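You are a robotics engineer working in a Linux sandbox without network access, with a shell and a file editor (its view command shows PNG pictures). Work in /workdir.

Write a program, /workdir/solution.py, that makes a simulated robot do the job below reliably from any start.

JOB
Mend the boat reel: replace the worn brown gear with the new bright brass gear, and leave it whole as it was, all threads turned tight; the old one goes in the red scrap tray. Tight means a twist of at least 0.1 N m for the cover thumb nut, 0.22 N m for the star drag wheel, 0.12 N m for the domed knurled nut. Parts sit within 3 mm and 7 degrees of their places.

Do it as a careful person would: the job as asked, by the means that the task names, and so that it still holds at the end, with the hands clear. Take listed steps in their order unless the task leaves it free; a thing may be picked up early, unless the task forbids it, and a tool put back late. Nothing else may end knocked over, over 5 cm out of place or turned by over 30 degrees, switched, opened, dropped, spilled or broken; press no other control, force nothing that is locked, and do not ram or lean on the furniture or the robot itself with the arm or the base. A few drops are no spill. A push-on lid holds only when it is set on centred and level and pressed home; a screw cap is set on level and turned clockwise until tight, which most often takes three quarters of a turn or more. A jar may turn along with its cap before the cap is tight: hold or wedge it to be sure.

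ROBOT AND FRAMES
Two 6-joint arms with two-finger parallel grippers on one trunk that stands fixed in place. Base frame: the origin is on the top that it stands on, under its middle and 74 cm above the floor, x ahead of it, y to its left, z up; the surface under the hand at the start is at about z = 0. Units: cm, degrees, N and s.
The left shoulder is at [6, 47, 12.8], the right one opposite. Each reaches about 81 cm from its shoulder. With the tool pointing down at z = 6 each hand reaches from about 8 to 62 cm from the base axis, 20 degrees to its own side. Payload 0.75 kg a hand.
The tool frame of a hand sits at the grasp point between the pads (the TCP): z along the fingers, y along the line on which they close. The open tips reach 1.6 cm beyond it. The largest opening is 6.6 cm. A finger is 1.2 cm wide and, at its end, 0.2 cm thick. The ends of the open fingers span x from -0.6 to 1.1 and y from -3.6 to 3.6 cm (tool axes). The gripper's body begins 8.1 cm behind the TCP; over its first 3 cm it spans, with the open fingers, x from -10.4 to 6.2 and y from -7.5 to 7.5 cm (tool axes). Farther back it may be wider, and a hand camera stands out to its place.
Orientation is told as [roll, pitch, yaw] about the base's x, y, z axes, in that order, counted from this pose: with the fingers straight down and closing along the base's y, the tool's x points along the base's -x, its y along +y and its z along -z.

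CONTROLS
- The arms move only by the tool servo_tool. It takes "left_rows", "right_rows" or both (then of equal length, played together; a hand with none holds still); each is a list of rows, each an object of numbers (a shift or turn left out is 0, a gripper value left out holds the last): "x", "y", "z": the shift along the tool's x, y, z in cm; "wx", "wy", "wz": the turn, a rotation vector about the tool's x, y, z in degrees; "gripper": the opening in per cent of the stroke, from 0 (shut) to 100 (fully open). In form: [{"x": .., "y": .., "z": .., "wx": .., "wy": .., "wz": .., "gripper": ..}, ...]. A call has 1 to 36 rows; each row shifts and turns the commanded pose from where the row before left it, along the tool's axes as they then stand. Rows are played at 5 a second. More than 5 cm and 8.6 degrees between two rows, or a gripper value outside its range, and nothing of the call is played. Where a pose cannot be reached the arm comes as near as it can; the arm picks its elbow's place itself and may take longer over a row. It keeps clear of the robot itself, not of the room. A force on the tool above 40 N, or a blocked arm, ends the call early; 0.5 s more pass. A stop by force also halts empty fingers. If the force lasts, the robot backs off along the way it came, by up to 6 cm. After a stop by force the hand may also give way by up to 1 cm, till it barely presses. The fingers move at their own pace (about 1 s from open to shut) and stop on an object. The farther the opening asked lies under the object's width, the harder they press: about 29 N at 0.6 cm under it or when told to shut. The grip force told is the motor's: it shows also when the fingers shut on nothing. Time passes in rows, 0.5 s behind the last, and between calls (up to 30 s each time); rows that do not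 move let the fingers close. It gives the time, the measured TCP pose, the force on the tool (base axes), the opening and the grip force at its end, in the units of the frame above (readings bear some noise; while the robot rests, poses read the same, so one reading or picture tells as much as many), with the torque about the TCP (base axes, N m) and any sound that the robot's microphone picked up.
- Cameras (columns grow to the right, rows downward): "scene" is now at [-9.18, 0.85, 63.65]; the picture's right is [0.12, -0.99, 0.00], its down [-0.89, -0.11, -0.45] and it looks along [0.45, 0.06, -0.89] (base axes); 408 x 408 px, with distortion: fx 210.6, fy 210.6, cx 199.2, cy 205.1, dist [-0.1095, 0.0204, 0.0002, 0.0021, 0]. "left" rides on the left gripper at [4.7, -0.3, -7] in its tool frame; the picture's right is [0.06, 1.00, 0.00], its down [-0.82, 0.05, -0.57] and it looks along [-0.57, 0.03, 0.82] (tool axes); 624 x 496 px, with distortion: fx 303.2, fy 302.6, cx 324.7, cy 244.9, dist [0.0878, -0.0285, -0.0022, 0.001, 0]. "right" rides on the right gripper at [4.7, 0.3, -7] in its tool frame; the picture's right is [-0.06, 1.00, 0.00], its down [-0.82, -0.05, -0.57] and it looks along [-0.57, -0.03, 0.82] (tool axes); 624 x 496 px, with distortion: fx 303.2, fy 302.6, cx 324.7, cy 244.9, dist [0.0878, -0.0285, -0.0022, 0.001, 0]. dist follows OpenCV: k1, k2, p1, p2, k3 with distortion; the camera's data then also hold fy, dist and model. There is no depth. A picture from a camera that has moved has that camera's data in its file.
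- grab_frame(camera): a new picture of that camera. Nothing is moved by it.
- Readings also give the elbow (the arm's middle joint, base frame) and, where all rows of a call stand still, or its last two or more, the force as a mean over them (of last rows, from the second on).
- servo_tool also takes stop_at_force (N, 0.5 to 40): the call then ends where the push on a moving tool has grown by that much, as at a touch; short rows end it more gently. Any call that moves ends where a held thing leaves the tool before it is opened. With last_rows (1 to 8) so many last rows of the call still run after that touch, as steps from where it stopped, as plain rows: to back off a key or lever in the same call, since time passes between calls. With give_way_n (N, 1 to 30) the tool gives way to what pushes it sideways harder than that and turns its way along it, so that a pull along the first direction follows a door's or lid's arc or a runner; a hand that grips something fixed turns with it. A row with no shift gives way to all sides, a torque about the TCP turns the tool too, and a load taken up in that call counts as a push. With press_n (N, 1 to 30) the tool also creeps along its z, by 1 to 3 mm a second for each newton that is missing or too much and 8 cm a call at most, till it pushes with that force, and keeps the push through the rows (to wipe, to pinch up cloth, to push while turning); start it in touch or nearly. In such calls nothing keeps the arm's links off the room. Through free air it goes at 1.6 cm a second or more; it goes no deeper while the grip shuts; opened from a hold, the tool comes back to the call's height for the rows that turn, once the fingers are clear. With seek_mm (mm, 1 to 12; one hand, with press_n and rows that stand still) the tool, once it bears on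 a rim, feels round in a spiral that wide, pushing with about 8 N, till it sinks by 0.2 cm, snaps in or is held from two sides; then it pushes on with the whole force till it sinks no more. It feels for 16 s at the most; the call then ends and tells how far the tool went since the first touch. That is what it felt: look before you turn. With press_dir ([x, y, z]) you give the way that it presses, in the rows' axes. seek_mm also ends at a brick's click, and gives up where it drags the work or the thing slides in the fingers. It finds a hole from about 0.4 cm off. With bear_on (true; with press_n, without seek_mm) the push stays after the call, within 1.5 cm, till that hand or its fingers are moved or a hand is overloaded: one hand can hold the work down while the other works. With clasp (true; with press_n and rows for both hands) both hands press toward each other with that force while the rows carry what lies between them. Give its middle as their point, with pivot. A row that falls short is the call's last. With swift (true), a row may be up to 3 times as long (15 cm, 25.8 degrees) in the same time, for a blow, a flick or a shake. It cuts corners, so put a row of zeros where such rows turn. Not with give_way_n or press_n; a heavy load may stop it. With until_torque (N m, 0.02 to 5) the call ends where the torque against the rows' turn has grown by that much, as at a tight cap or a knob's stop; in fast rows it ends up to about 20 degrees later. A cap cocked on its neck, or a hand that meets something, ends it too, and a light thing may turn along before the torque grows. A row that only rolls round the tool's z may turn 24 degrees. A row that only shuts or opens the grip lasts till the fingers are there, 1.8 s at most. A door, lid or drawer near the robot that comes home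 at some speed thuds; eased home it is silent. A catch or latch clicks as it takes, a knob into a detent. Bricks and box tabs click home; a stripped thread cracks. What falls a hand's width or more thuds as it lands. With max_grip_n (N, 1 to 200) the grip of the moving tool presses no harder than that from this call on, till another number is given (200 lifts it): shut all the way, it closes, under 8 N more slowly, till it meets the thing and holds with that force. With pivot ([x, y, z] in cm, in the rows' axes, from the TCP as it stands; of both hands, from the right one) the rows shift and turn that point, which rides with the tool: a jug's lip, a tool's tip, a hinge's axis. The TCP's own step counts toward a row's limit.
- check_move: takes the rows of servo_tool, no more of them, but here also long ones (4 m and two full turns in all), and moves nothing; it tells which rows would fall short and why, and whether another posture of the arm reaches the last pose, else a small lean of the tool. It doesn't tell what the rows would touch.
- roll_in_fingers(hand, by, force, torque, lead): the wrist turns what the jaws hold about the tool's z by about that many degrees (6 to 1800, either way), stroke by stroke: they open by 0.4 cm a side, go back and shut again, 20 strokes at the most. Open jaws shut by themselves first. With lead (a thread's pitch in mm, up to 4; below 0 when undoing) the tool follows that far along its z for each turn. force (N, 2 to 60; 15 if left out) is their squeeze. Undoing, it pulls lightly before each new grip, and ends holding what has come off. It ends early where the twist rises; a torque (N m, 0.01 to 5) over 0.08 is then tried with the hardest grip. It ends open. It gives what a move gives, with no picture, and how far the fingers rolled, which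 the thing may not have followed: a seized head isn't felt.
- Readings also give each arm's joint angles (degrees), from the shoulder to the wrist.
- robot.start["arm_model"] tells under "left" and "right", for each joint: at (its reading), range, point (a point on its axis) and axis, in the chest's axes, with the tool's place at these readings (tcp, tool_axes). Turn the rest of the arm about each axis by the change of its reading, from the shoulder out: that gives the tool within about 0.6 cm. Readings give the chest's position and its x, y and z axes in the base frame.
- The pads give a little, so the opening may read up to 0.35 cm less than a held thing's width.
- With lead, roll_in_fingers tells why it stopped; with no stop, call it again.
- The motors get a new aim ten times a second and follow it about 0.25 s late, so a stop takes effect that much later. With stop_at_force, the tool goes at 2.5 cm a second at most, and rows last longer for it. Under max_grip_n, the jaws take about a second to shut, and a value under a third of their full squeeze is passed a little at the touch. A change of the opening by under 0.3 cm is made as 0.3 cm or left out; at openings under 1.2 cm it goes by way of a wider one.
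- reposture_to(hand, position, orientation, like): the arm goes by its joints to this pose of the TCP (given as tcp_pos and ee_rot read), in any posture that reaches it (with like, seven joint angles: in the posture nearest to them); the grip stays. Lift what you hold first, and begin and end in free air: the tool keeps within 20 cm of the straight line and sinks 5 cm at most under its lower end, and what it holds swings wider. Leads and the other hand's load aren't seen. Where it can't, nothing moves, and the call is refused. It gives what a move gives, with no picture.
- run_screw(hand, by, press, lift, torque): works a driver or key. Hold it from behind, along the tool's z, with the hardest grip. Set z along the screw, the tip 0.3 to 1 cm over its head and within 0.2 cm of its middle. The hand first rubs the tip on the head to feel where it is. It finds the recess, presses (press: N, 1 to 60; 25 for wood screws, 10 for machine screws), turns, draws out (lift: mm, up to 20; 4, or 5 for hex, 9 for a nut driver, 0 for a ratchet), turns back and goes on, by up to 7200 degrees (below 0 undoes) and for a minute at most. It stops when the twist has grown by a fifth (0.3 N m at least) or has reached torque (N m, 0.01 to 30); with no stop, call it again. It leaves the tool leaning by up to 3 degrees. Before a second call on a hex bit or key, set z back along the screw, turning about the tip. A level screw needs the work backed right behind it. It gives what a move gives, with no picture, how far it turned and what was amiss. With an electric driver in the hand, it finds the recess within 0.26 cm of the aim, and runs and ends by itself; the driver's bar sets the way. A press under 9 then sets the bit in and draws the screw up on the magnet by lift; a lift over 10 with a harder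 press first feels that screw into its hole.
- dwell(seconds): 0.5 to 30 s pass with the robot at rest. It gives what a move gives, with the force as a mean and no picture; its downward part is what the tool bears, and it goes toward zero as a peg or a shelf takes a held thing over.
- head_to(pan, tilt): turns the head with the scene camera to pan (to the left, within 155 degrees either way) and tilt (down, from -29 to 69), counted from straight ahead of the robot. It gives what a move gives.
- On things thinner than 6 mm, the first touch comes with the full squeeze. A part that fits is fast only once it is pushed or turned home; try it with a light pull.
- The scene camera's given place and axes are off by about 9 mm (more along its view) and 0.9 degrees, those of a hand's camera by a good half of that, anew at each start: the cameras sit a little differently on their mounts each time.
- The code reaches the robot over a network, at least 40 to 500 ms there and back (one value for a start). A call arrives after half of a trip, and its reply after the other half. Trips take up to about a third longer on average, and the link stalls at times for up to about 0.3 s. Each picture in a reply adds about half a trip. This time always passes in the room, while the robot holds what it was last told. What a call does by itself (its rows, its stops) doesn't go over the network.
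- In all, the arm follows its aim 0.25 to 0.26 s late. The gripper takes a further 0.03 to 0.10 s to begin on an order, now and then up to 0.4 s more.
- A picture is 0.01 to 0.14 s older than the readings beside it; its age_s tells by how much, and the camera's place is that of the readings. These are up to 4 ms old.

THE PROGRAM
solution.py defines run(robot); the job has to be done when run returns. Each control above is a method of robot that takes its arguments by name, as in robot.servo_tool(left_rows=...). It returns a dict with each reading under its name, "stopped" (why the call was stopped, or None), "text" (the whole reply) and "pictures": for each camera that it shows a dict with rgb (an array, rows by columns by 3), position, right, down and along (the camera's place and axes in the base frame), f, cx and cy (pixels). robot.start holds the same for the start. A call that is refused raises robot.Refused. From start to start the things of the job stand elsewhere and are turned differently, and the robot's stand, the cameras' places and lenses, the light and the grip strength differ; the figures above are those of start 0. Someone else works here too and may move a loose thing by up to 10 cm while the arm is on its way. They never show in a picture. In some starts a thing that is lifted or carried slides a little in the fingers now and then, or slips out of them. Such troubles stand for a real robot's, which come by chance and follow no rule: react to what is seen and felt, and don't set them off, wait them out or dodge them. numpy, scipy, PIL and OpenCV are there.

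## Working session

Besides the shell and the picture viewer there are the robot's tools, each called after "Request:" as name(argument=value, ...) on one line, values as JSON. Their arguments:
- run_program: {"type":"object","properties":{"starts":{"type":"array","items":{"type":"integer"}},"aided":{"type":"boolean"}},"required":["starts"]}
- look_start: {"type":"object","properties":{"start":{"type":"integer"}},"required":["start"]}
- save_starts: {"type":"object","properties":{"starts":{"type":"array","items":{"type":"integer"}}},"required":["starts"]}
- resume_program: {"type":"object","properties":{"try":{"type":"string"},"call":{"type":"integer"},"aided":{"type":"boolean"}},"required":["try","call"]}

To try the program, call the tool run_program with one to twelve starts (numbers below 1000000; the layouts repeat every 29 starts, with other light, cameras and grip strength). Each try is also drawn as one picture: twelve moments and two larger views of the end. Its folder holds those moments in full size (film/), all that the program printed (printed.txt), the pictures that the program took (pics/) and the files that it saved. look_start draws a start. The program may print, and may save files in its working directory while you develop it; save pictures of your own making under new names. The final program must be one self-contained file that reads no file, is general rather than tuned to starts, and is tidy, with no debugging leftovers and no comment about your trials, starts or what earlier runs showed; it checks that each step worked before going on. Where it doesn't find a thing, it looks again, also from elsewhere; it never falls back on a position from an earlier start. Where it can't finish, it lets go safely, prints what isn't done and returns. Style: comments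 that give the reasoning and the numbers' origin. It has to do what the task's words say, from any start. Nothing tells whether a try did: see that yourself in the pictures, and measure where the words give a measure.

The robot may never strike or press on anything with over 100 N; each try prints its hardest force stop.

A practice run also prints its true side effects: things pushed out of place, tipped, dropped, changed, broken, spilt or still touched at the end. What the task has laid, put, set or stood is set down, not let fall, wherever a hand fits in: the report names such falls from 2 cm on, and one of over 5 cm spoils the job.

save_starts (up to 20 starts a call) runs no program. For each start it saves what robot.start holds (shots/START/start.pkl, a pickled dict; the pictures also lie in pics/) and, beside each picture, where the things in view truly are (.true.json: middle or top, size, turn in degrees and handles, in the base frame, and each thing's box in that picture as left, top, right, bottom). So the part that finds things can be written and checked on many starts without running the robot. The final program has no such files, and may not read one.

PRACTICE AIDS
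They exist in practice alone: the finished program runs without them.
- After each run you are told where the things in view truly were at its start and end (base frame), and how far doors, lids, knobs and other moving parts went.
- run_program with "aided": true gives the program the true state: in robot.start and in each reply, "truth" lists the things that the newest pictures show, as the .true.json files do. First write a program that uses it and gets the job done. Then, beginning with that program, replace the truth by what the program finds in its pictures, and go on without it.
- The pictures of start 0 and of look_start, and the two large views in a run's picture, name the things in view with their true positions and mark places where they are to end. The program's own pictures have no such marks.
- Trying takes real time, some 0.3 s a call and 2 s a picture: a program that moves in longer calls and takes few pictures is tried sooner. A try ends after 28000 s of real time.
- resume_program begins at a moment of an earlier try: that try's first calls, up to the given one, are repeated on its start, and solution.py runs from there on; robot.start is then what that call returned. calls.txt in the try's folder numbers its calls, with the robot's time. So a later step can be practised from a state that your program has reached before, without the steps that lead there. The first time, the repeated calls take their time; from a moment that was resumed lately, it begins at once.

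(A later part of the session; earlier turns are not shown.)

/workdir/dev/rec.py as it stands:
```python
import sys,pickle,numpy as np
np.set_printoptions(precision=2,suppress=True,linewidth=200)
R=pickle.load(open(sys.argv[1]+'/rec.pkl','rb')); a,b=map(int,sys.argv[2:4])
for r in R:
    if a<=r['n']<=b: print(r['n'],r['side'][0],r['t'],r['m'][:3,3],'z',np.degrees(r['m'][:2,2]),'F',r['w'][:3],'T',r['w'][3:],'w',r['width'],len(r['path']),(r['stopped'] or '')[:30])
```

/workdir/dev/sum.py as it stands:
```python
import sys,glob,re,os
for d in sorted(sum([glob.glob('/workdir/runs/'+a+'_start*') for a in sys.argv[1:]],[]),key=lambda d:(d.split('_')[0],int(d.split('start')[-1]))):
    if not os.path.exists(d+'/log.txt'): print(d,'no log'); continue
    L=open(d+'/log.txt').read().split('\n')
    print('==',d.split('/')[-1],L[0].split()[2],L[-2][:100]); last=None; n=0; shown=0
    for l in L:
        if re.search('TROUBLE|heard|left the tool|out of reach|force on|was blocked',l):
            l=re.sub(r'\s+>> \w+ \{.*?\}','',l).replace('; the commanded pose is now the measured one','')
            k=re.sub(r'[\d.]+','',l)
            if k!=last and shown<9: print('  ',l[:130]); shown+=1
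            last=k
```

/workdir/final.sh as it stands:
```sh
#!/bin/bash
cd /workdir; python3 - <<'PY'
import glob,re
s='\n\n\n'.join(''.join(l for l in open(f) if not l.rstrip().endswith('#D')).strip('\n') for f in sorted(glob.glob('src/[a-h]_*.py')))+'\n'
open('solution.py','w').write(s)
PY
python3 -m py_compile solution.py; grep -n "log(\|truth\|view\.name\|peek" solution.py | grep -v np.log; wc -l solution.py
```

Request:
run_program(starts=[4019,3004,4021,4022,4023,4024,4025,4026], aided=true)

```text
start 4019: the program ran to its end; ended at 2086 s after 1398 calls; force stops 0; side effects: none; picture: runs/089_start4019/film.png
truly, at the start (base frame, cm): bright brass gear middle [34.7, -9.1, 1.2], turned 20.0 degrees; gear case cover middle [27.0, 1.0, 9.9], turned -90.0 degrees; twin knob handle middle [27.0, -0.3, 15.6], turned -90.0 degrees; cover thumb nut middle [29.1, 3.8, 11.3], turned -90.0 degrees; cover thumb nut middle [24.9, 3.8, 11.3], turned -90.0 degrees; star drag wheel middle [27.0, -0.5, 13.2], turned -90.0 degrees; domed knurled nut middle [27.0, -0.3, 15.3], turned -90.0 degrees; red scrap tray top [26.3, 18.0, 0.4], turned -90.0 degrees; red scrap tray middle [26.3, 18.0, 1.1], turned -90.0 degrees; yellow parts board middle [31.9, -23.8, 0.9], turned -83.0 degrees; surf reel spool middle [35.8, 38.8, 3.0], turned -90.0 degrees; clutch hood middle [25.3, 38.5, 1.7], turned -90.0 degrees; leaflet middle [58.2, -4.2, 13.3], turned -81.0 degrees; white parts board middle [32.2, 45.0, 0.8], turned -90.0 degrees; roller clutch middle [24.8, 46.2, 1.6], turned -90.0 degrees; surf reel rotor middle [35.6, 50.5, 3.7], turned -90.0 degrees
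truly, at the end (base frame, cm): gear case cover middle [26.9, 1.0, 9.9], turned -90.0 degrees; twin knob handle middle [27.0, -0.3, 15.6], turned -90.0 degrees; cover thumb nut middle [29.1, 3.8, 11.3], turned -53.0 degrees; cover thumb nut middle [24.9, 3.8, 11.3], turned 22.0 degrees; star drag wheel middle [27.1, -0.1, 13.2], turned 59.0 degrees; domed knurled nut middle [27.0, -0.3, 15.3], turned 68.0 degrees; worn brown gear middle [25.8, 17.6, 1.2], turned -42.0 degrees; red scrap tray top [26.3, 18.0, 0.4], turned -90.0 degrees; surf reel spool middle [35.8, 38.8, 3.0], turned -90.0 degrees; clutch hood middle [25.3, 38.5, 1.7], turned -90.0 degrees; roller clutch middle [24.8, 46.2, 1.6], turned -90.0 degrees; surf reel rotor middle [35.6, 50.5, 3.7], turned -90.0 degrees; white parts board middle [32.2, 45.0, 0.8], turned -90.0 degrees; pinion bearing middle [24.8, 52.8, 1.6], turned -90.0 degrees; yellow parts board middle [31.9, -23.9, 0.9], turned -83.0 degrees; red scrap tray middle [26.3, 18.0, 1.1], turned -90.0 degrees
DONE

start 3004: the program ran to its end; ended at 1871 s after 1391 calls; force stops 0; side effects: none; picture: runs/089_start3004/film.png
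truly, at the start (base frame, cm): bright brass gear middle [34.7, -9.1, 1.2], turned 20.0 degrees; gear case cover middle [27.0, 1.0, 9.9], turned -90.0 degrees; white spacer sleeve middle [27.0, -0.3, 11.5], turned -90.0 degrees; twin knob handle middle [27.0, -0.3, 15.6], turned -90.0 degrees; cover thumb nut middle [29.1, 3.8, 11.3], turned -90.0 degrees; cover thumb nut middle [24.9, 3.8, 11.3], turned -90.0 degrees; star drag wheel middle [27.0, -0.5, 13.2], turned -90.0 degrees; domed knurled nut middle [27.0, -0.3, 15.3], turned -90.0 degrees; red scrap tray top [26.3, 18.0, 0.4], turned -90.0 degrees; red scrap tray middle [26.3, 18.0, 1.1], turned -90.0 degrees; yellow parts board middle [31.9, -23.8, 0.9], turned -83.0 degrees; leaflet middle [58.2, -4.2, 13.3], turned -81.0 degrees; clutch hood middle [25.3, 38.5, 1.7], turned -90.0 degrees; surf reel spool middle [35.8, 38.8, 3.0], turned -90.0 degrees
truly, at the end (base frame, cm): gear case cover middle [27.0, 0.9, 9.9], turned -90.0 degrees; white spacer sleeve middle [27.0, -0.3, 11.5], turned -97.0 degrees; twin knob handle middle [27.0, -0.3, 15.6], turned -90.0 degrees; cover thumb nut middle [29.1, 3.8, 11.3], turned 74.0 degrees; cover thumb nut middle [24.9, 3.8, 11.3], turned 47.0 degrees; star drag wheel middle [26.8, -0.4, 13.2], turned -157.0 degrees; domed knurled nut middle [27.0, -0.3, 15.3], turned 87.0 degrees; worn brown gear middle [25.0, 17.5, 1.2], turned -81.0 degrees; red scrap tray top [26.4, 17.8, 0.4], turned -90.0 degrees; surf reel spool middle [35.8, 38.8, 3.0], turned -90.0 degrees; clutch hood middle [25.3, 38.5, 1.7], turned -90.0 degrees; roller clutch middle [24.8, 46.2, 1.6], turned -90.0 degrees; surf reel rotor middle [35.6, 50.5, 3.7], turned -90.0 degrees; white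 parts board middle [32.2, 45.0, 0.8], turned -90.0 degrees; pinion bearing middle [24.8, 52.8, 1.6], turned -90.0 degrees; yellow parts board middle [31.9, -23.8, 0.9], turned -83.0 degrees
DONE

start 4021: the program ran to its end; ended at 1620 s after 1187 calls; force stops 0; side effects: none; picture: runs/089_start4021/film.png
truly, at the start (base frame, cm): bright brass gear middle [15.6, -15.4, 1.6], turned 45.0 degrees; gear case cover middle [22.0, 1.0, 9.9], turned -90.0 degrees; white spacer sleeve middle [22.0, -0.3, 11.5], turned -90.0 degrees; twin knob handle middle [22.0, -0.3, 15.6], turned -90.0 degrees; cover thumb nut middle [24.1, 3.8, 11.3], turned -90.0 degrees; cover thumb nut middle [19.9, 3.8, 11.3], turned -90.0 degrees; star drag wheel middle [22.0, -0.5, 13.2], turned -90.0 degrees; domed knurled nut middle [22.0, -0.3, 15.3], turned -90.0 degrees; red scrap tray top [21.3, 18.0, 0.4], turned -90.0 degrees; red scrap tray middle [21.3, 18.0, 1.1], turned -90.0 degrees; yellow parts board middle [16.7, -22.5, 0.9], turned -116.0 degrees; leaflet middle [51.2, 3.5, 13.3], turned -73.0 degrees; surf reel spool middle [30.8, 38.8, 3.0], turned -90.0 degrees; clutch hood middle [20.3, 38.5, 1.7], turned -90.0 degrees
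truly, at the end (base frame, cm): gear case cover middle [22.0, 0.9, 9.9], turned -90.0 degrees; twin knob handle middle [22.0, -0.3, 15.6], turned -91.0 degrees; cover thumb nut middle [24.1, 3.8, 11.3], turned 48.0 degrees; cover thumb nut middle [19.9, 3.8, 11.3], turned 14.0 degrees; star drag wheel middle [22.2, -0.4, 13.2], turned -14.0 degrees; domed knurled nut middle [22.0, -0.3, 15.3], turned 32.0 degrees; worn brown gear middle [21.9, 18.9, 1.2], turned -65.0 degrees; red scrap tray top [21.3, 18.0, 0.4], turned -90.0 degrees; surf reel spool middle [30.8, 38.8, 3.0], turned -90.0 degrees; clutch hood middle [20.3, 38.5, 1.7], turned -90.0 degrees; surf reel rotor middle [30.6, 50.5, 3.7], turned -90.0 degrees; white parts board middle [27.2, 45.0, 0.8], turned -90.0 degrees; roller clutch middle [19.8, 46.2, 1.6], turned -90.0 degrees; pinion bearing middle [19.8, 52.8, 1.6], turned -90.0 degrees; yellow parts board middle [16.7, -22.5, 0.9], turned -116.0 degrees; red scrap tray middle [21.3, 18.0, 1.1], turned -90.0 degrees
DONE

start 4022: the program ran to its end; ended at 2072 s after 1268 calls; force stops 0; side effects: none; picture: runs/089_start4022/film.png
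truly, at the start (base frame, cm): bright brass gear middle [22.4, -15.9, 1.6], turned -24.0 degrees; gear case cover middle [22.0, -4.0, 9.9], turned -90.0 degrees; twin knob handle middle [22.0, -5.3, 15.6], turned -90.0 degrees; cover thumb nut middle [24.1, -1.2, 11.3], turned -90.0 degrees; cover thumb nut middle [19.9, -1.2, 11.3], turned -90.0 degrees; star drag wheel middle [22.0, -5.5, 13.2], turned -90.0 degrees; domed knurled nut middle [22.0, -5.3, 15.3], turned -90.0 degrees; red scrap tray top [21.3, 13.0, 0.4], turned -90.0 degrees; red scrap tray middle [21.3, 13.0, 1.1], turned -90.0 degrees; yellow parts board middle [24.7, -28.1, 0.9], turned -75.0 degrees; leaflet middle [56.2, -12.9, 13.3], turned -92.0 degrees; surf reel spool middle [30.8, 33.8, 3.0], turned -90.0 degrees; clutch hood middle [20.3, 33.5, 1.7], turned -90.0 degrees; white parts board middle [27.2, 40.0, 0.8], turned -90.0 degrees; roller clutch middle [19.8, 41.2, 1.6], turned -90.0 degrees
truly, at the end (base frame, cm): gear case cover middle [22.0, -4.0, 9.9], turned -90.0 degrees; twin knob handle middle [22.0, -5.3, 15.6], turned -90.0 degrees; cover thumb nut middle [19.9, -1.2, 11.3], turned 41.0 degrees; star drag wheel middle [21.8, -5.4, 13.2], turned -157.0 degrees; domed knurled nut middle [22.0, -5.3, 15.3], turned 13.0 degrees; worn brown gear middle [21.3, 12.9, 1.2], turned 7.0 degrees; red scrap tray top [21.3, 13.0, 0.4], turned -90.0 degrees; surf reel spool middle [30.8, 33.8, 3.0], turned -90.0 degrees; surf reel rotor middle [30.6, 45.5, 3.7], turned -90.0 degrees; white parts board middle [27.2, 40.0, 0.8], turned -90.0 degrees; roller clutch middle [19.8, 41.2, 1.6], turned -90.0 degrees; clutch hood middle [20.3, 33.5, 1.7], turned -90.0 degrees; yellow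 parts board middle [24.7, -28.1, 0.9], turned -75.0 degrees; leaflet middle [55.7, 59.0, 13.3], turned -90.0 degrees; red scrap tray middle [21.3, 13.0, 1.1], turned -90.0 degrees
DONE

start 4023: the program ran to its end; ended at 1766 s after 1206 calls; force stops 0; side effects: none; picture: runs/089_start4023/film.png
truly, at the start (base frame, cm): bright brass gear middle [33.6, -14.4, 1.2], turned -25.0 degrees; gear case cover middle [27.0, -4.0, 9.9], turned -90.0 degrees; twin knob handle middle [27.0, -5.3, 15.6], turned -90.0 degrees; cover thumb nut middle [29.1, -1.2, 11.3], turned -90.0 degrees; cover thumb nut middle [24.9, -1.2, 11.3], turned -90.0 degrees; star drag wheel middle [27.0, -5.5, 13.2], turned -90.0 degrees; domed knurled nut middle [27.0, -5.3, 15.3], turned -90.0 degrees; red scrap tray top [26.3, 13.0, 0.4], turned -90.0 degrees; red scrap tray middle [26.3, 13.0, 1.1], turned -90.0 degrees; yellow parts board middle [33.7, -29.2, 0.9], turned -107.0 degrees; surf reel spool middle [35.8, 33.8, 3.0], turned -90.0 degrees; clutch hood middle [25.3, 33.5, 1.7], turned -90.0 degrees; leaflet middle [60.7, -8.5, 13.3], turned -89.0 degrees
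truly, at the end (base frame, cm): gear case cover middle [26.9, -4.1, 9.9], turned -90.0 degrees; twin knob handle middle [27.0, -5.3, 15.6], turned -89.0 degrees; cover thumb nut middle [24.9, -1.2, 11.3], turned 81.0 degrees; star drag wheel middle [26.8, -5.3, 13.2], turned -172.0 degrees; domed knurled nut middle [27.0, -5.3, 15.3], turned 115.0 degrees; worn brown gear middle [26.2, 12.7, 1.2], turned -55.0 degrees; red scrap tray top [26.3, 13.0, 0.4], turned -90.0 degrees; surf reel spool middle [35.8, 33.8, 3.0], turned -90.0 degrees; surf reel rotor middle [35.6, 45.5, 3.7], turned -90.0 degrees; roller clutch middle [24.8, 41.2, 1.6], turned -90.0 degrees; clutch hood middle [25.3, 33.5, 1.7], turned -90.0 degrees; pinion bearing middle [24.8, 47.8, 1.6], turned -90.0 degrees; white parts board middle [32.2, 40.0, 0.8], turned -90.0 degrees; yellow parts board middle [33.7, -29.2, 0.9], turned -107.0 degrees; red scrap tray middle [26.3, 13.0, 1.1], turned -90.0 degrees; leaflet middle [60.7, 59.0, 13.3], turned -90.0 degrees
DONE

start 4024: the program ran to its end; ended at 1708 s after 1211 calls; force stops 0; side effects: none; picture: runs/089_start4024/film.png
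truly, at the start (base frame, cm): bright brass gear middle [28.9, -19.9, 1.6], turned -138.0 degrees; gear case cover middle [27.0, 1.0, 9.9], turned -90.0 degrees; white spacer sleeve middle [27.0, -0.3, 11.5], turned -90.0 degrees; twin knob handle middle [27.0, -0.3, 15.6], turned -90.0 degrees; cover thumb nut middle [29.1, 3.8, 11.3], turned -90.0 degrees; cover thumb nut middle [24.9, 3.8, 11.3], turned -90.0 degrees; star drag wheel middle [27.0, -0.5, 13.2], turned -90.0 degrees; domed knurled nut middle [27.0, -0.3, 15.3], turned -90.0 degrees; red scrap tray top [26.3, 18.0, 0.4], turned -90.0 degrees; red scrap tray middle [26.3, 18.0, 1.1], turned -90.0 degrees; yellow parts board middle [29.3, -22.7, 0.9], turned -97.0 degrees; leaflet middle [56.4, 10.4, 13.3], turned -88.0 degrees; surf reel spool middle [35.8, 38.8, 3.0], turned -90.0 degrees; clutch hood middle [25.3, 38.5, 1.7], turned -90.0 degrees; white parts board middle [32.2, 45.0, 0.8], turned -90.0 degrees; roller clutch middle [24.8, 46.2, 1.6], turned -90.0 degrees
truly, at the end (base frame, cm): gear case cover middle [27.0, 1.0, 9.9], turned -90.0 degrees; white spacer sleeve middle [27.0, -0.3, 11.5], turned -94.0 degrees; twin knob handle middle [27.0, -0.3, 15.6], turned -91.0 degrees; cover thumb nut middle [29.1, 3.8, 11.3], turned 100.0 degrees; cover thumb nut middle [24.9, 3.8, 11.3], turned -2.0 degrees; star drag wheel middle [27.1, -0.1, 13.2], turned 54.0 degrees; domed knurled nut middle [27.0, -0.3, 15.3], turned 77.0 degrees; worn brown gear middle [26.4, 17.9, 1.2], turned -125.0 degrees; red scrap tray top [26.3, 18.0, 0.4], turned -90.0 degrees; surf reel spool middle [35.8, 38.8, 3.0], turned -90.0 degrees; clutch hood middle [25.3, 38.5, 1.7], turned -90.0 degrees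; roller clutch middle [24.8, 46.2, 1.6], turned -90.0 degrees; surf reel rotor middle [35.6, 50.5, 3.7], turned -90.0 degrees; white parts board middle [32.2, 45.0, 0.8], turned -90.0 degrees; pinion bearing middle [24.8, 52.8, 1.6], turned -90.0 degrees; yellow parts board middle [29.3, -22.7, 0.9], turned -97.0 degrees
DONE

start 4025: the program ran to its end; ended at 2245 s after 1320 calls; force stops 0; side effects: none; picture: runs/089_start4025/film.png
truly, at the start (base frame, cm): bright brass gear middle [8.2, -22.9, 1.3], turned -166.0 degrees; gear case cover middle [22.0, 1.0, 9.9], turned -90.0 degrees; twin knob handle middle [22.0, -0.3, 15.6], turned -90.0 degrees; cover thumb nut middle [24.1, 3.8, 11.3], turned -90.0 degrees; cover thumb nut middle [19.9, 3.8, 11.3], turned -90.0 degrees; star drag wheel middle [22.0, -0.5, 13.2], turned -90.0 degrees; domed knurled nut middle [22.0, -0.3, 15.3], turned -90.0 degrees; red scrap tray top [21.3, 18.0, 0.4], turned -90.0 degrees; red scrap tray middle [21.3, 18.0, 1.1], turned -90.0 degrees; yellow parts board middle [19.2, -21.1, 0.9], turned -77.0 degrees; leaflet middle [55.0, 0.5, 13.3], turned -85.0 degrees; surf reel spool middle [30.8, 38.8, 3.0], turned -90.0 degrees; clutch hood middle [20.3, 38.5, 1.7], turned -90.0 degrees
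truly, at the end (base frame, cm): gear case cover middle [22.0, 0.9, 9.9], turned -90.0 degrees; twin knob handle middle [22.0, -0.3, 15.6], turned -92.0 degrees; cover thumb nut middle [24.1, 3.8, 11.3], turned 132.0 degrees; cover thumb nut middle [19.9, 3.8, 11.3], turned 46.0 degrees; star drag wheel middle [22.0, -0.5, 13.2], turned -85.0 degrees; domed knurled nut middle [22.0, -0.3, 15.3], turned 69.0 degrees; worn brown gear middle [21.4, 17.8, 1.2], turned -96.0 degrees; red scrap tray top [21.3, 18.0, 0.4], turned -90.0 degrees; surf reel spool middle [30.8, 38.8, 3.0], turned -90.0 degrees; surf reel rotor middle [30.6, 50.5, 3.7], turned -90.0 degrees; clutch hood middle [20.3, 38.5, 1.7], turned -90.0 degrees; white parts board middle [27.2, 45.0, 0.8], turned -90.0 degrees; roller clutch middle [19.8, 46.2, 1.6], turned -90.0 degrees; pinion bearing middle [19.8, 52.8, 1.6], turned -90.0 degrees; yellow parts board middle [19.2, -21.1, 0.9], turned -77.0 degrees; red scrap tray middle [21.3, 18.0, 1.1], turned -90.0 degrees
DONE

start 4026: the program ran to its end; ended at 1970 s after 1273 calls; force stops 1, the hardest at 40 N; side effects: none; picture: runs/089_start4026/film.png
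truly, at the start (base frame, cm): bright brass gear middle [25.4, -21.7, 1.6], turned 88.0 degrees; gear case cover middle [27.0, -4.0, 9.9], turned -90.0 degrees; white spacer sleeve middle [27.0, -5.3, 11.5], turned -90.0 degrees; twin knob handle middle [27.0, -5.3, 15.6], turned -90.0 degrees; cover thumb nut middle [29.1, -1.2, 11.3], turned -90.0 degrees; cover thumb nut middle [24.9, -1.2, 11.3], turned -90.0 degrees; star drag wheel middle [27.0, -5.5, 13.2], turned -90.0 degrees; domed knurled nut middle [27.0, -5.3, 15.3], turned -90.0 degrees; red scrap tray top [26.3, 13.0, 0.4], turned -90.0 degrees; surf reel rotor middle [35.6, 45.5, 3.7], turned -90.0 degrees; pinion bearing middle [24.8, 47.8, 1.6], turned -90.0 degrees; roller clutch middle [24.8, 41.2, 1.6], turned -90.0 degrees; surf reel spool middle [35.8, 33.8, 3.0], turned -90.0 degrees; yellow parts board middle [28.2, -26.0, 0.9], turned -90.0 degrees; white parts board middle [32.2, 40.0, 0.8], turned -90.0 degrees; clutch hood middle [25.3, 33.5, 1.7], turned -90.0 degrees
truly, at the end (base frame, cm): gear case cover middle [26.9, -4.1, 9.9], turned -90.0 degrees; twin knob handle middle [27.0, -5.3, 15.6], turned -91.0 degrees; cover thumb nut middle [24.9, -1.2, 11.3], turned 78.0 degrees; star drag wheel middle [27.2, -5.1, 13.2], turned 45.0 degrees; domed knurled nut middle [27.0, -5.3, 15.3], turned 87.0 degrees; worn brown gear middle [26.1, 12.9, 1.2], turned -66.0 degrees; red scrap tray top [26.3, 13.0, 0.4], turned -90.0 degrees; surf reel spool middle [35.8, 33.8, 3.0], turned -90.0 degrees; surf reel rotor middle [35.6, 45.5, 3.7], turned -90.0 degrees; roller clutch middle [24.8, 41.2, 1.6], turned -90.0 degrees; clutch hood middle [25.3, 33.5, 1.7], turned -90.0 degrees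; pinion bearing middle [24.8, 47.8, 1.6], turned -90.0 degrees; white parts board middle [32.2, 40.0, 0.8], turned -90.0 degrees; yellow parts board middle [28.2, -26.0, 0.9], turned -90.0 degrees; leaflet middle [56.5, -20.4, 13.3], turned -86.0 degrees; red scrap tray middle [26.3, 13.0, 1.1], turned -90.0 degrees
DONE
```

```bash
cd /workdir && cp backup/final_080.py solution.py; python3 dev/sum.py 089; python3 dev/depth.py 089; grep -l UNEXPECTED runs/089*/log.txt
```

```text
== 089_start3004 left [1391] DONE
   [657] TROUBLE the cover is not where it was
== 089_start4019 left [1398] DONE
   [462] stopped in row 1 (left hand): the held thing left the tool
   [462] TROUBLE the worn gear does not come off
   [561] stopped in row 6 (right hand): the held thing left the tool
   [561] TROUBLE the right arm was stopped on its way (stopped in row 6 (right hand): the held thing left the tool)
   [647] stopped in row 7 (left hand): the held thing left the tool
   [647] TROUBLE the left arm was stopped on its way (stopped in row 7 (left hand): the held thing left the tool)
== 089_start4021 left [1187] DONE
== 089_start4022 right [1268] DONE
== 089_start4023 right [1206] DONE
== 089_start4024 left [1211] DONE
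== 089_start4025 left [1320] DONE
   [212] stopped in row 1 (left hand): the held thing left the tool
   [212] TROUBLE the star drag wheel does not come off
   [231] stopped in row 6 (left hand): the held thing left the tool
   [587] stopped in row 6 (right hand): the held thing left the tool
   [587] TROUBLE the right arm was stopped on its way (stopped in row 6 (right hand): the held thing left the tool)
== 089_start4026 right [1273] DONE
   [841] stopped in row 1 (right hand): the force on the tool passed its limit at 40 N (the readings are from after the stop)
089_start3004  dome     2 (h t2 z15.6 y-73>-75 z15.6) | star     5 | far    -15 | near    -8
089_start4019  dome   -10 (h t0 z15.6 y-73>-74 z15.6) | star     5 | far   -164 | near   -36
089_start4021  dome   -12 (h t0 z15.6 y-73>-74 z15.6) | star     4 | far    -14 | near   -23
089_start4022  dome     1 (h t1 z15.6 y-73>-74 z15.6) | star     5 | far    -22 | near   -27
089_start4023  dome     2 (h t1 z15.6 y-73>-74 z15.6) | star    -9 | far    -28 | near   -22
089_start4024  dome   -15 (h t1 z15.6 y-73>-75 z15.6) | star   -72 | far    -13 | near   -66
089_start4025  dome     5 (h t2 z15.6 y-73>-75 z15.6) | star     5 | far    -16 | near   -10
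089_start4026  dome     5 (h t1 z15.6 y-73>-74 z15.6) | star    -9 | far    -63 | near    -4
```

```bash
cd /workdir && cp -r src backup/src_089; awk -F'[][]' '$2>=800 && $2<=870' runs/089_start4026/log.txt | cut -c1-200; python3 dev/rec.py runs/089_start4026 832 848; echo; awk -F'[][]' '$2>=208 && $2<=240' runs/089_start4025/log.txt | cut -c1-200; echo;  awk -F'[][]' '$2>=650 && $2<=700' runs/089_start3004/log.txt | cut -c1-200
```

```text
[802] reel p0802 0.85 [-0.03 -0.07 -0.07 -0.05 -0.14 -0.05]
[802] onpin p0802 near thumb nut 0.88 [ 0.    0.    0.02  0.08 -0.28  0.16] TRUE [13.3, -24.9, 0.7] y-37 t0 [24.9, -1.2, 11.3] y87 t0
[802] CHECKPOINT 11 t 1207.1
[802] STEP mount far thumb nut
[804] easiest 4.2 0 0
[806] onbench p0806 far thumb nut 0.63 0.0 [ 12.65 -25.     0.68] lean 0 TRUE [13.3, -24.9, 0.7] y-37 t0 [24.9, -1.2, 11.3] y87 t0
[807] easiest 0.3 0 8
[809] onbench p0809 far thumb nut 0.64 0.0 [ 12.7  -25.     0.68] lean 0 TRUE [13.3, -24.9, 0.7] y-37 t0 [24.9, -1.2, 11.3] y87 t0
[810] easiest 0.3 0 8
[820] picked far thumb nut 1.83 [ 0.03  0.12  0.06 -0.02 -1.73 -0.08] skew -2
[823] inhand p0823 far thumb nut 0.8 [ 0.03 -0.02 -0.01  0.01  0.07 -0.  ]
[823] reel p0823 0.88 [-0.04  0.05  0.04  0.13 -0.04  0.09]
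[825] inhand p0825 far thumb nut 0.83 [ 0.03 -0.01 -0.03 -0.04  0.23 -0.  ]
[825] reel p0825 0.91 [-0.03  0.04  0.02  0.02 -0.09  0.01]
[833] inhand p0833 far thumb nut 0.96 [ 0.01 -0.   -0.   -0.36 -0.12 -0.  ]
[833] reel p0833 0.88 [ 0.03  0.01  0.15  0.07  0.08 -0.05]
[836] over far thumb nut [-0.01  0.    1.24]
[841]    >> servo_tool {} stopped in row 1 (right hand): the force on the tool passed its limit at 40 N (the readings are from after the stop); the commanded pose is now the measured one
[841] lowered far thumb nut [   0.09   -0.01    0.63    0.05    0.67 -169.49] [-1.7 -1.9 -0.9] 
[843] turn far thumb nut -300 1860 {'until_torque': 0.08} Tz 0.03 w 1.86 [0.05 0.06 2.29] 
[846] blocked 20 0.9 0.7
[847] lift far thumb nut False 1.83 [ -9.6 -15.4  -8.6]
[856] turn far thumb nut -318 1543 {'until_torque': 0.08} Tz 0.04 w 1.86 [ 0.03 -0.03  2.17] 
[860] turn far thumb nut -319 1224 {'until_torque': 0.08} Tz 0.04 w 1.86 [ 0.02 -0.08  2.19] 
[864] turn far thumb nut -318 906 {'until_torque': 0.08} Tz 0.02 w 1.86 [0.03 0.01 2.25] 
[868] turn far thumb nut -318 588 {'until_torque': 0.08} Tz -0.01 w 1.83 [ 0.02 -0.1   2.16] 
832 r 1245.5 [28.7  -0.7  13.59] z [-0.65 -0.51] F [ 7.  13.8  3.2] T [-0.38  0.06 -0.01] w 1.83 1 
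834 r 1247.1 [28.79 -0.73 13.11] z [-0.42 -0.52] F [ 5.3 11.1  2.5] T [-0.24  0.2   0.01] w 1.83 1 
835 r 1248.1 [28.81 -0.69 13.36] z [-0.2  -0.53] F [-2.7 -5.6 -6.5] T [ 0.36 -0.07  0.05] w 1.83 1 
836 r 1249.1 [28.85 -0.64 13.54] z [-0.15 -0.4 ] F [-1.5 -5.1 -4.6] T [ 0.01 -0.03  0.03] w 1.83 1 
837 r 1250.0 [28.87 -0.64 13.36] z [-0.1  -0.26] F [ 7.8 15.7  2.6] T [-0.1   0.03  0.01] w 1.83 1 
838 r 1250.9 [28.86 -0.66 13.32] z [-0.06 -0.36] F [ 6.6 14.8  2.7] T [-0.31  0.13  0.03] w 1.83 1 
839 r 1251.8 [28.88 -0.58 13.29] z [-0.01 -0.22] F [ 6.  13.2  3.6] T [-0.35  0.16 -0.01] w 1.83 1 
840 r 1252.8 [28.87 -0.61 13.07] z [-0.01 -0.22] F [ 6.6 13.4  5.1] T [-0.33  0.15 -0.03] w 1.83 1 
841 r 1254.4 [28.95 -0.66 12.93] z [-0.27 -0.13] F [-1.7 -1.9 -0.9] T [-0.01 -0.05  0.05] w 1.86 1 stopped in row 1 (right hand):
842 r 1255.3 [28.95 -0.66 12.93] z [-0.27 -0.13] F [3.3 7.1 3.5] T [-0.36  0.2   0.02] w 1.86 1 
843 r 1260.2 [28.82 -0.58 12.76] z [-0. -0.] F [ 1.4  3.5 -2. ] T [-0.23  0.19  0.03] w 1.86 21 
844 r 1261.1 [28.8  -0.57 12.76] z [ 0.59 -0.15] F [ 8.6 19.8  3.4] T [-0.34  0.38  0.01] w 1.86 1 
845 r 1262.1 [28.8  -0.57 12.76] z [ 1.07 -0.39] F [-2.  -3.8 -7. ] T [0.24 0.02 0.01] w 1.83 1 
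846 r 1263.0 [28.8  -0.57 12.77] z [ 1.06 -0.58] F [-10.  -18.2 -19.9] T [ 0.48 -0.4  -0.02] w 1.83 1 
847 r 1264.0 [28.82 -0.58 12.77] z [ 0.18 -0.22] F [ -9.6 -15.4  -8.6] T [ 0.28 -0.6  -0.01] w 1.83 1 
848 r 1266.4 [28.82 -0.58 12.77] z [ 0.09 -0.11] F [-1.4 -3.  -0.3] T [ 0.11 -0.09 -0.03] w 3.04 1 

[208] lift star drag wheel True 5.48 [-2.  11.2 -7.4]
[212]    >> servo_tool {} stopped in row 1 (left hand): the held thing left the tool; the commanded pose is now the measured one
[212] lift star drag wheel False 0.0 [  4.3 -13.7   7.1]
[212] TROUBLE the star drag wheel does not come off
[217] onpin p0217 star drag wheel 0.83 [-0.01 -0.01  0.34  0.71 -0.29 -1.89] TRUE [21.8, -0.4, 13.6] y-164 t0
[220] reel p0220 0.85 [ 0.   -0.07  0.17 -0.15 -0.06 -0.04]
[220] onpin p0220 star drag wheel 0.85 [-0.   -0.01  0.36  0.39  0.03 -2.26] TRUE [21.8, -0.4, 13.6] y-164 t0
[231]    >> servo_tool {} stopped in row 6 (left hand): the held thing left the tool; the commanded pose is now the measured one
[231] turn star drag wheel 28 1468 {} Tz 0.07 w 2.84 [0.03 0.42 1.91] 
[233] blocked 18 0.69 0.69
[234] lift star drag wheel False 2.84 [ 3.3 -9.   6.9]
[237] onpin p0237 star drag wheel 0.9 [ -0.02   0.03   0.23  -0.86   0.37 -11.08] TRUE [21.8, -0.3, 13.6] y-173 t0

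[652] easiest 4.1 0 0
[654] onbench p0654 cover 0.76 0.0 [10.11 22.93  1.3 ] lean 0 TRUE [9.3, 22.3, 1.5] y158 t0
[655] easiest 1.5 0 60
[657] onbench p0657 cover 0.03 0.0 [ 9.88 24.89  1.46] lean 0 TRUE [4.3, 28.1, 1.5] y155 t0
[657] TROUBLE the cover is not where it was
[663] search cover p0663 [(0.64, array([24.58, 19.85,  3.32]), 180)] TRUE [3.7, 28.9, 1.5] y155 t0
[667] search cover p0667 [(0.83, array([ 3.  , 29.81,  0.4 ]), 0)] TRUE [3.7, 28.9, 1.5] y155 t0
[669] easiest 4.8 0 0
[671] onbench p0671 cover 0.76 0.0 [ 4.39 29.43  1.28] lean 0 TRUE [3.7, 28.9, 1.5] y155 t0
[672] easiest 25.0 45 -109
[674] onbench p0674 cover 0.8 0.0 [ 4.36 29.2   1.51] lean 0 TRUE [3.7, 28.9, 1.5] y155 t0
[675] easiest 19.9 30 70
[678] onbench p0678 cover 0.75 0.0 [ 4.23 29.42  1.35] lean 1 TRUE [3.7, 28.9, 1.5] y155 t0
[679] easiest 23.5 30 70
[689] picked cover 5.03 [-0.02 -0.   -0.04  0.29 -0.35 -0.07] skew 31
[690] spot cover [ 4.5 24.5  0. ] 5.169529825441149
[691] easiest 0.1 31 29
[693] inhand p0693 cover 0.85 [-0.04  0.07  0.09  0.24  0.42  0.1 ]
```

```bash
cd /workdir && ./final.sh; awk 'length>120' solution.py; cp solution.py backup/final_090.py
```

```text
1962 solution.py
```

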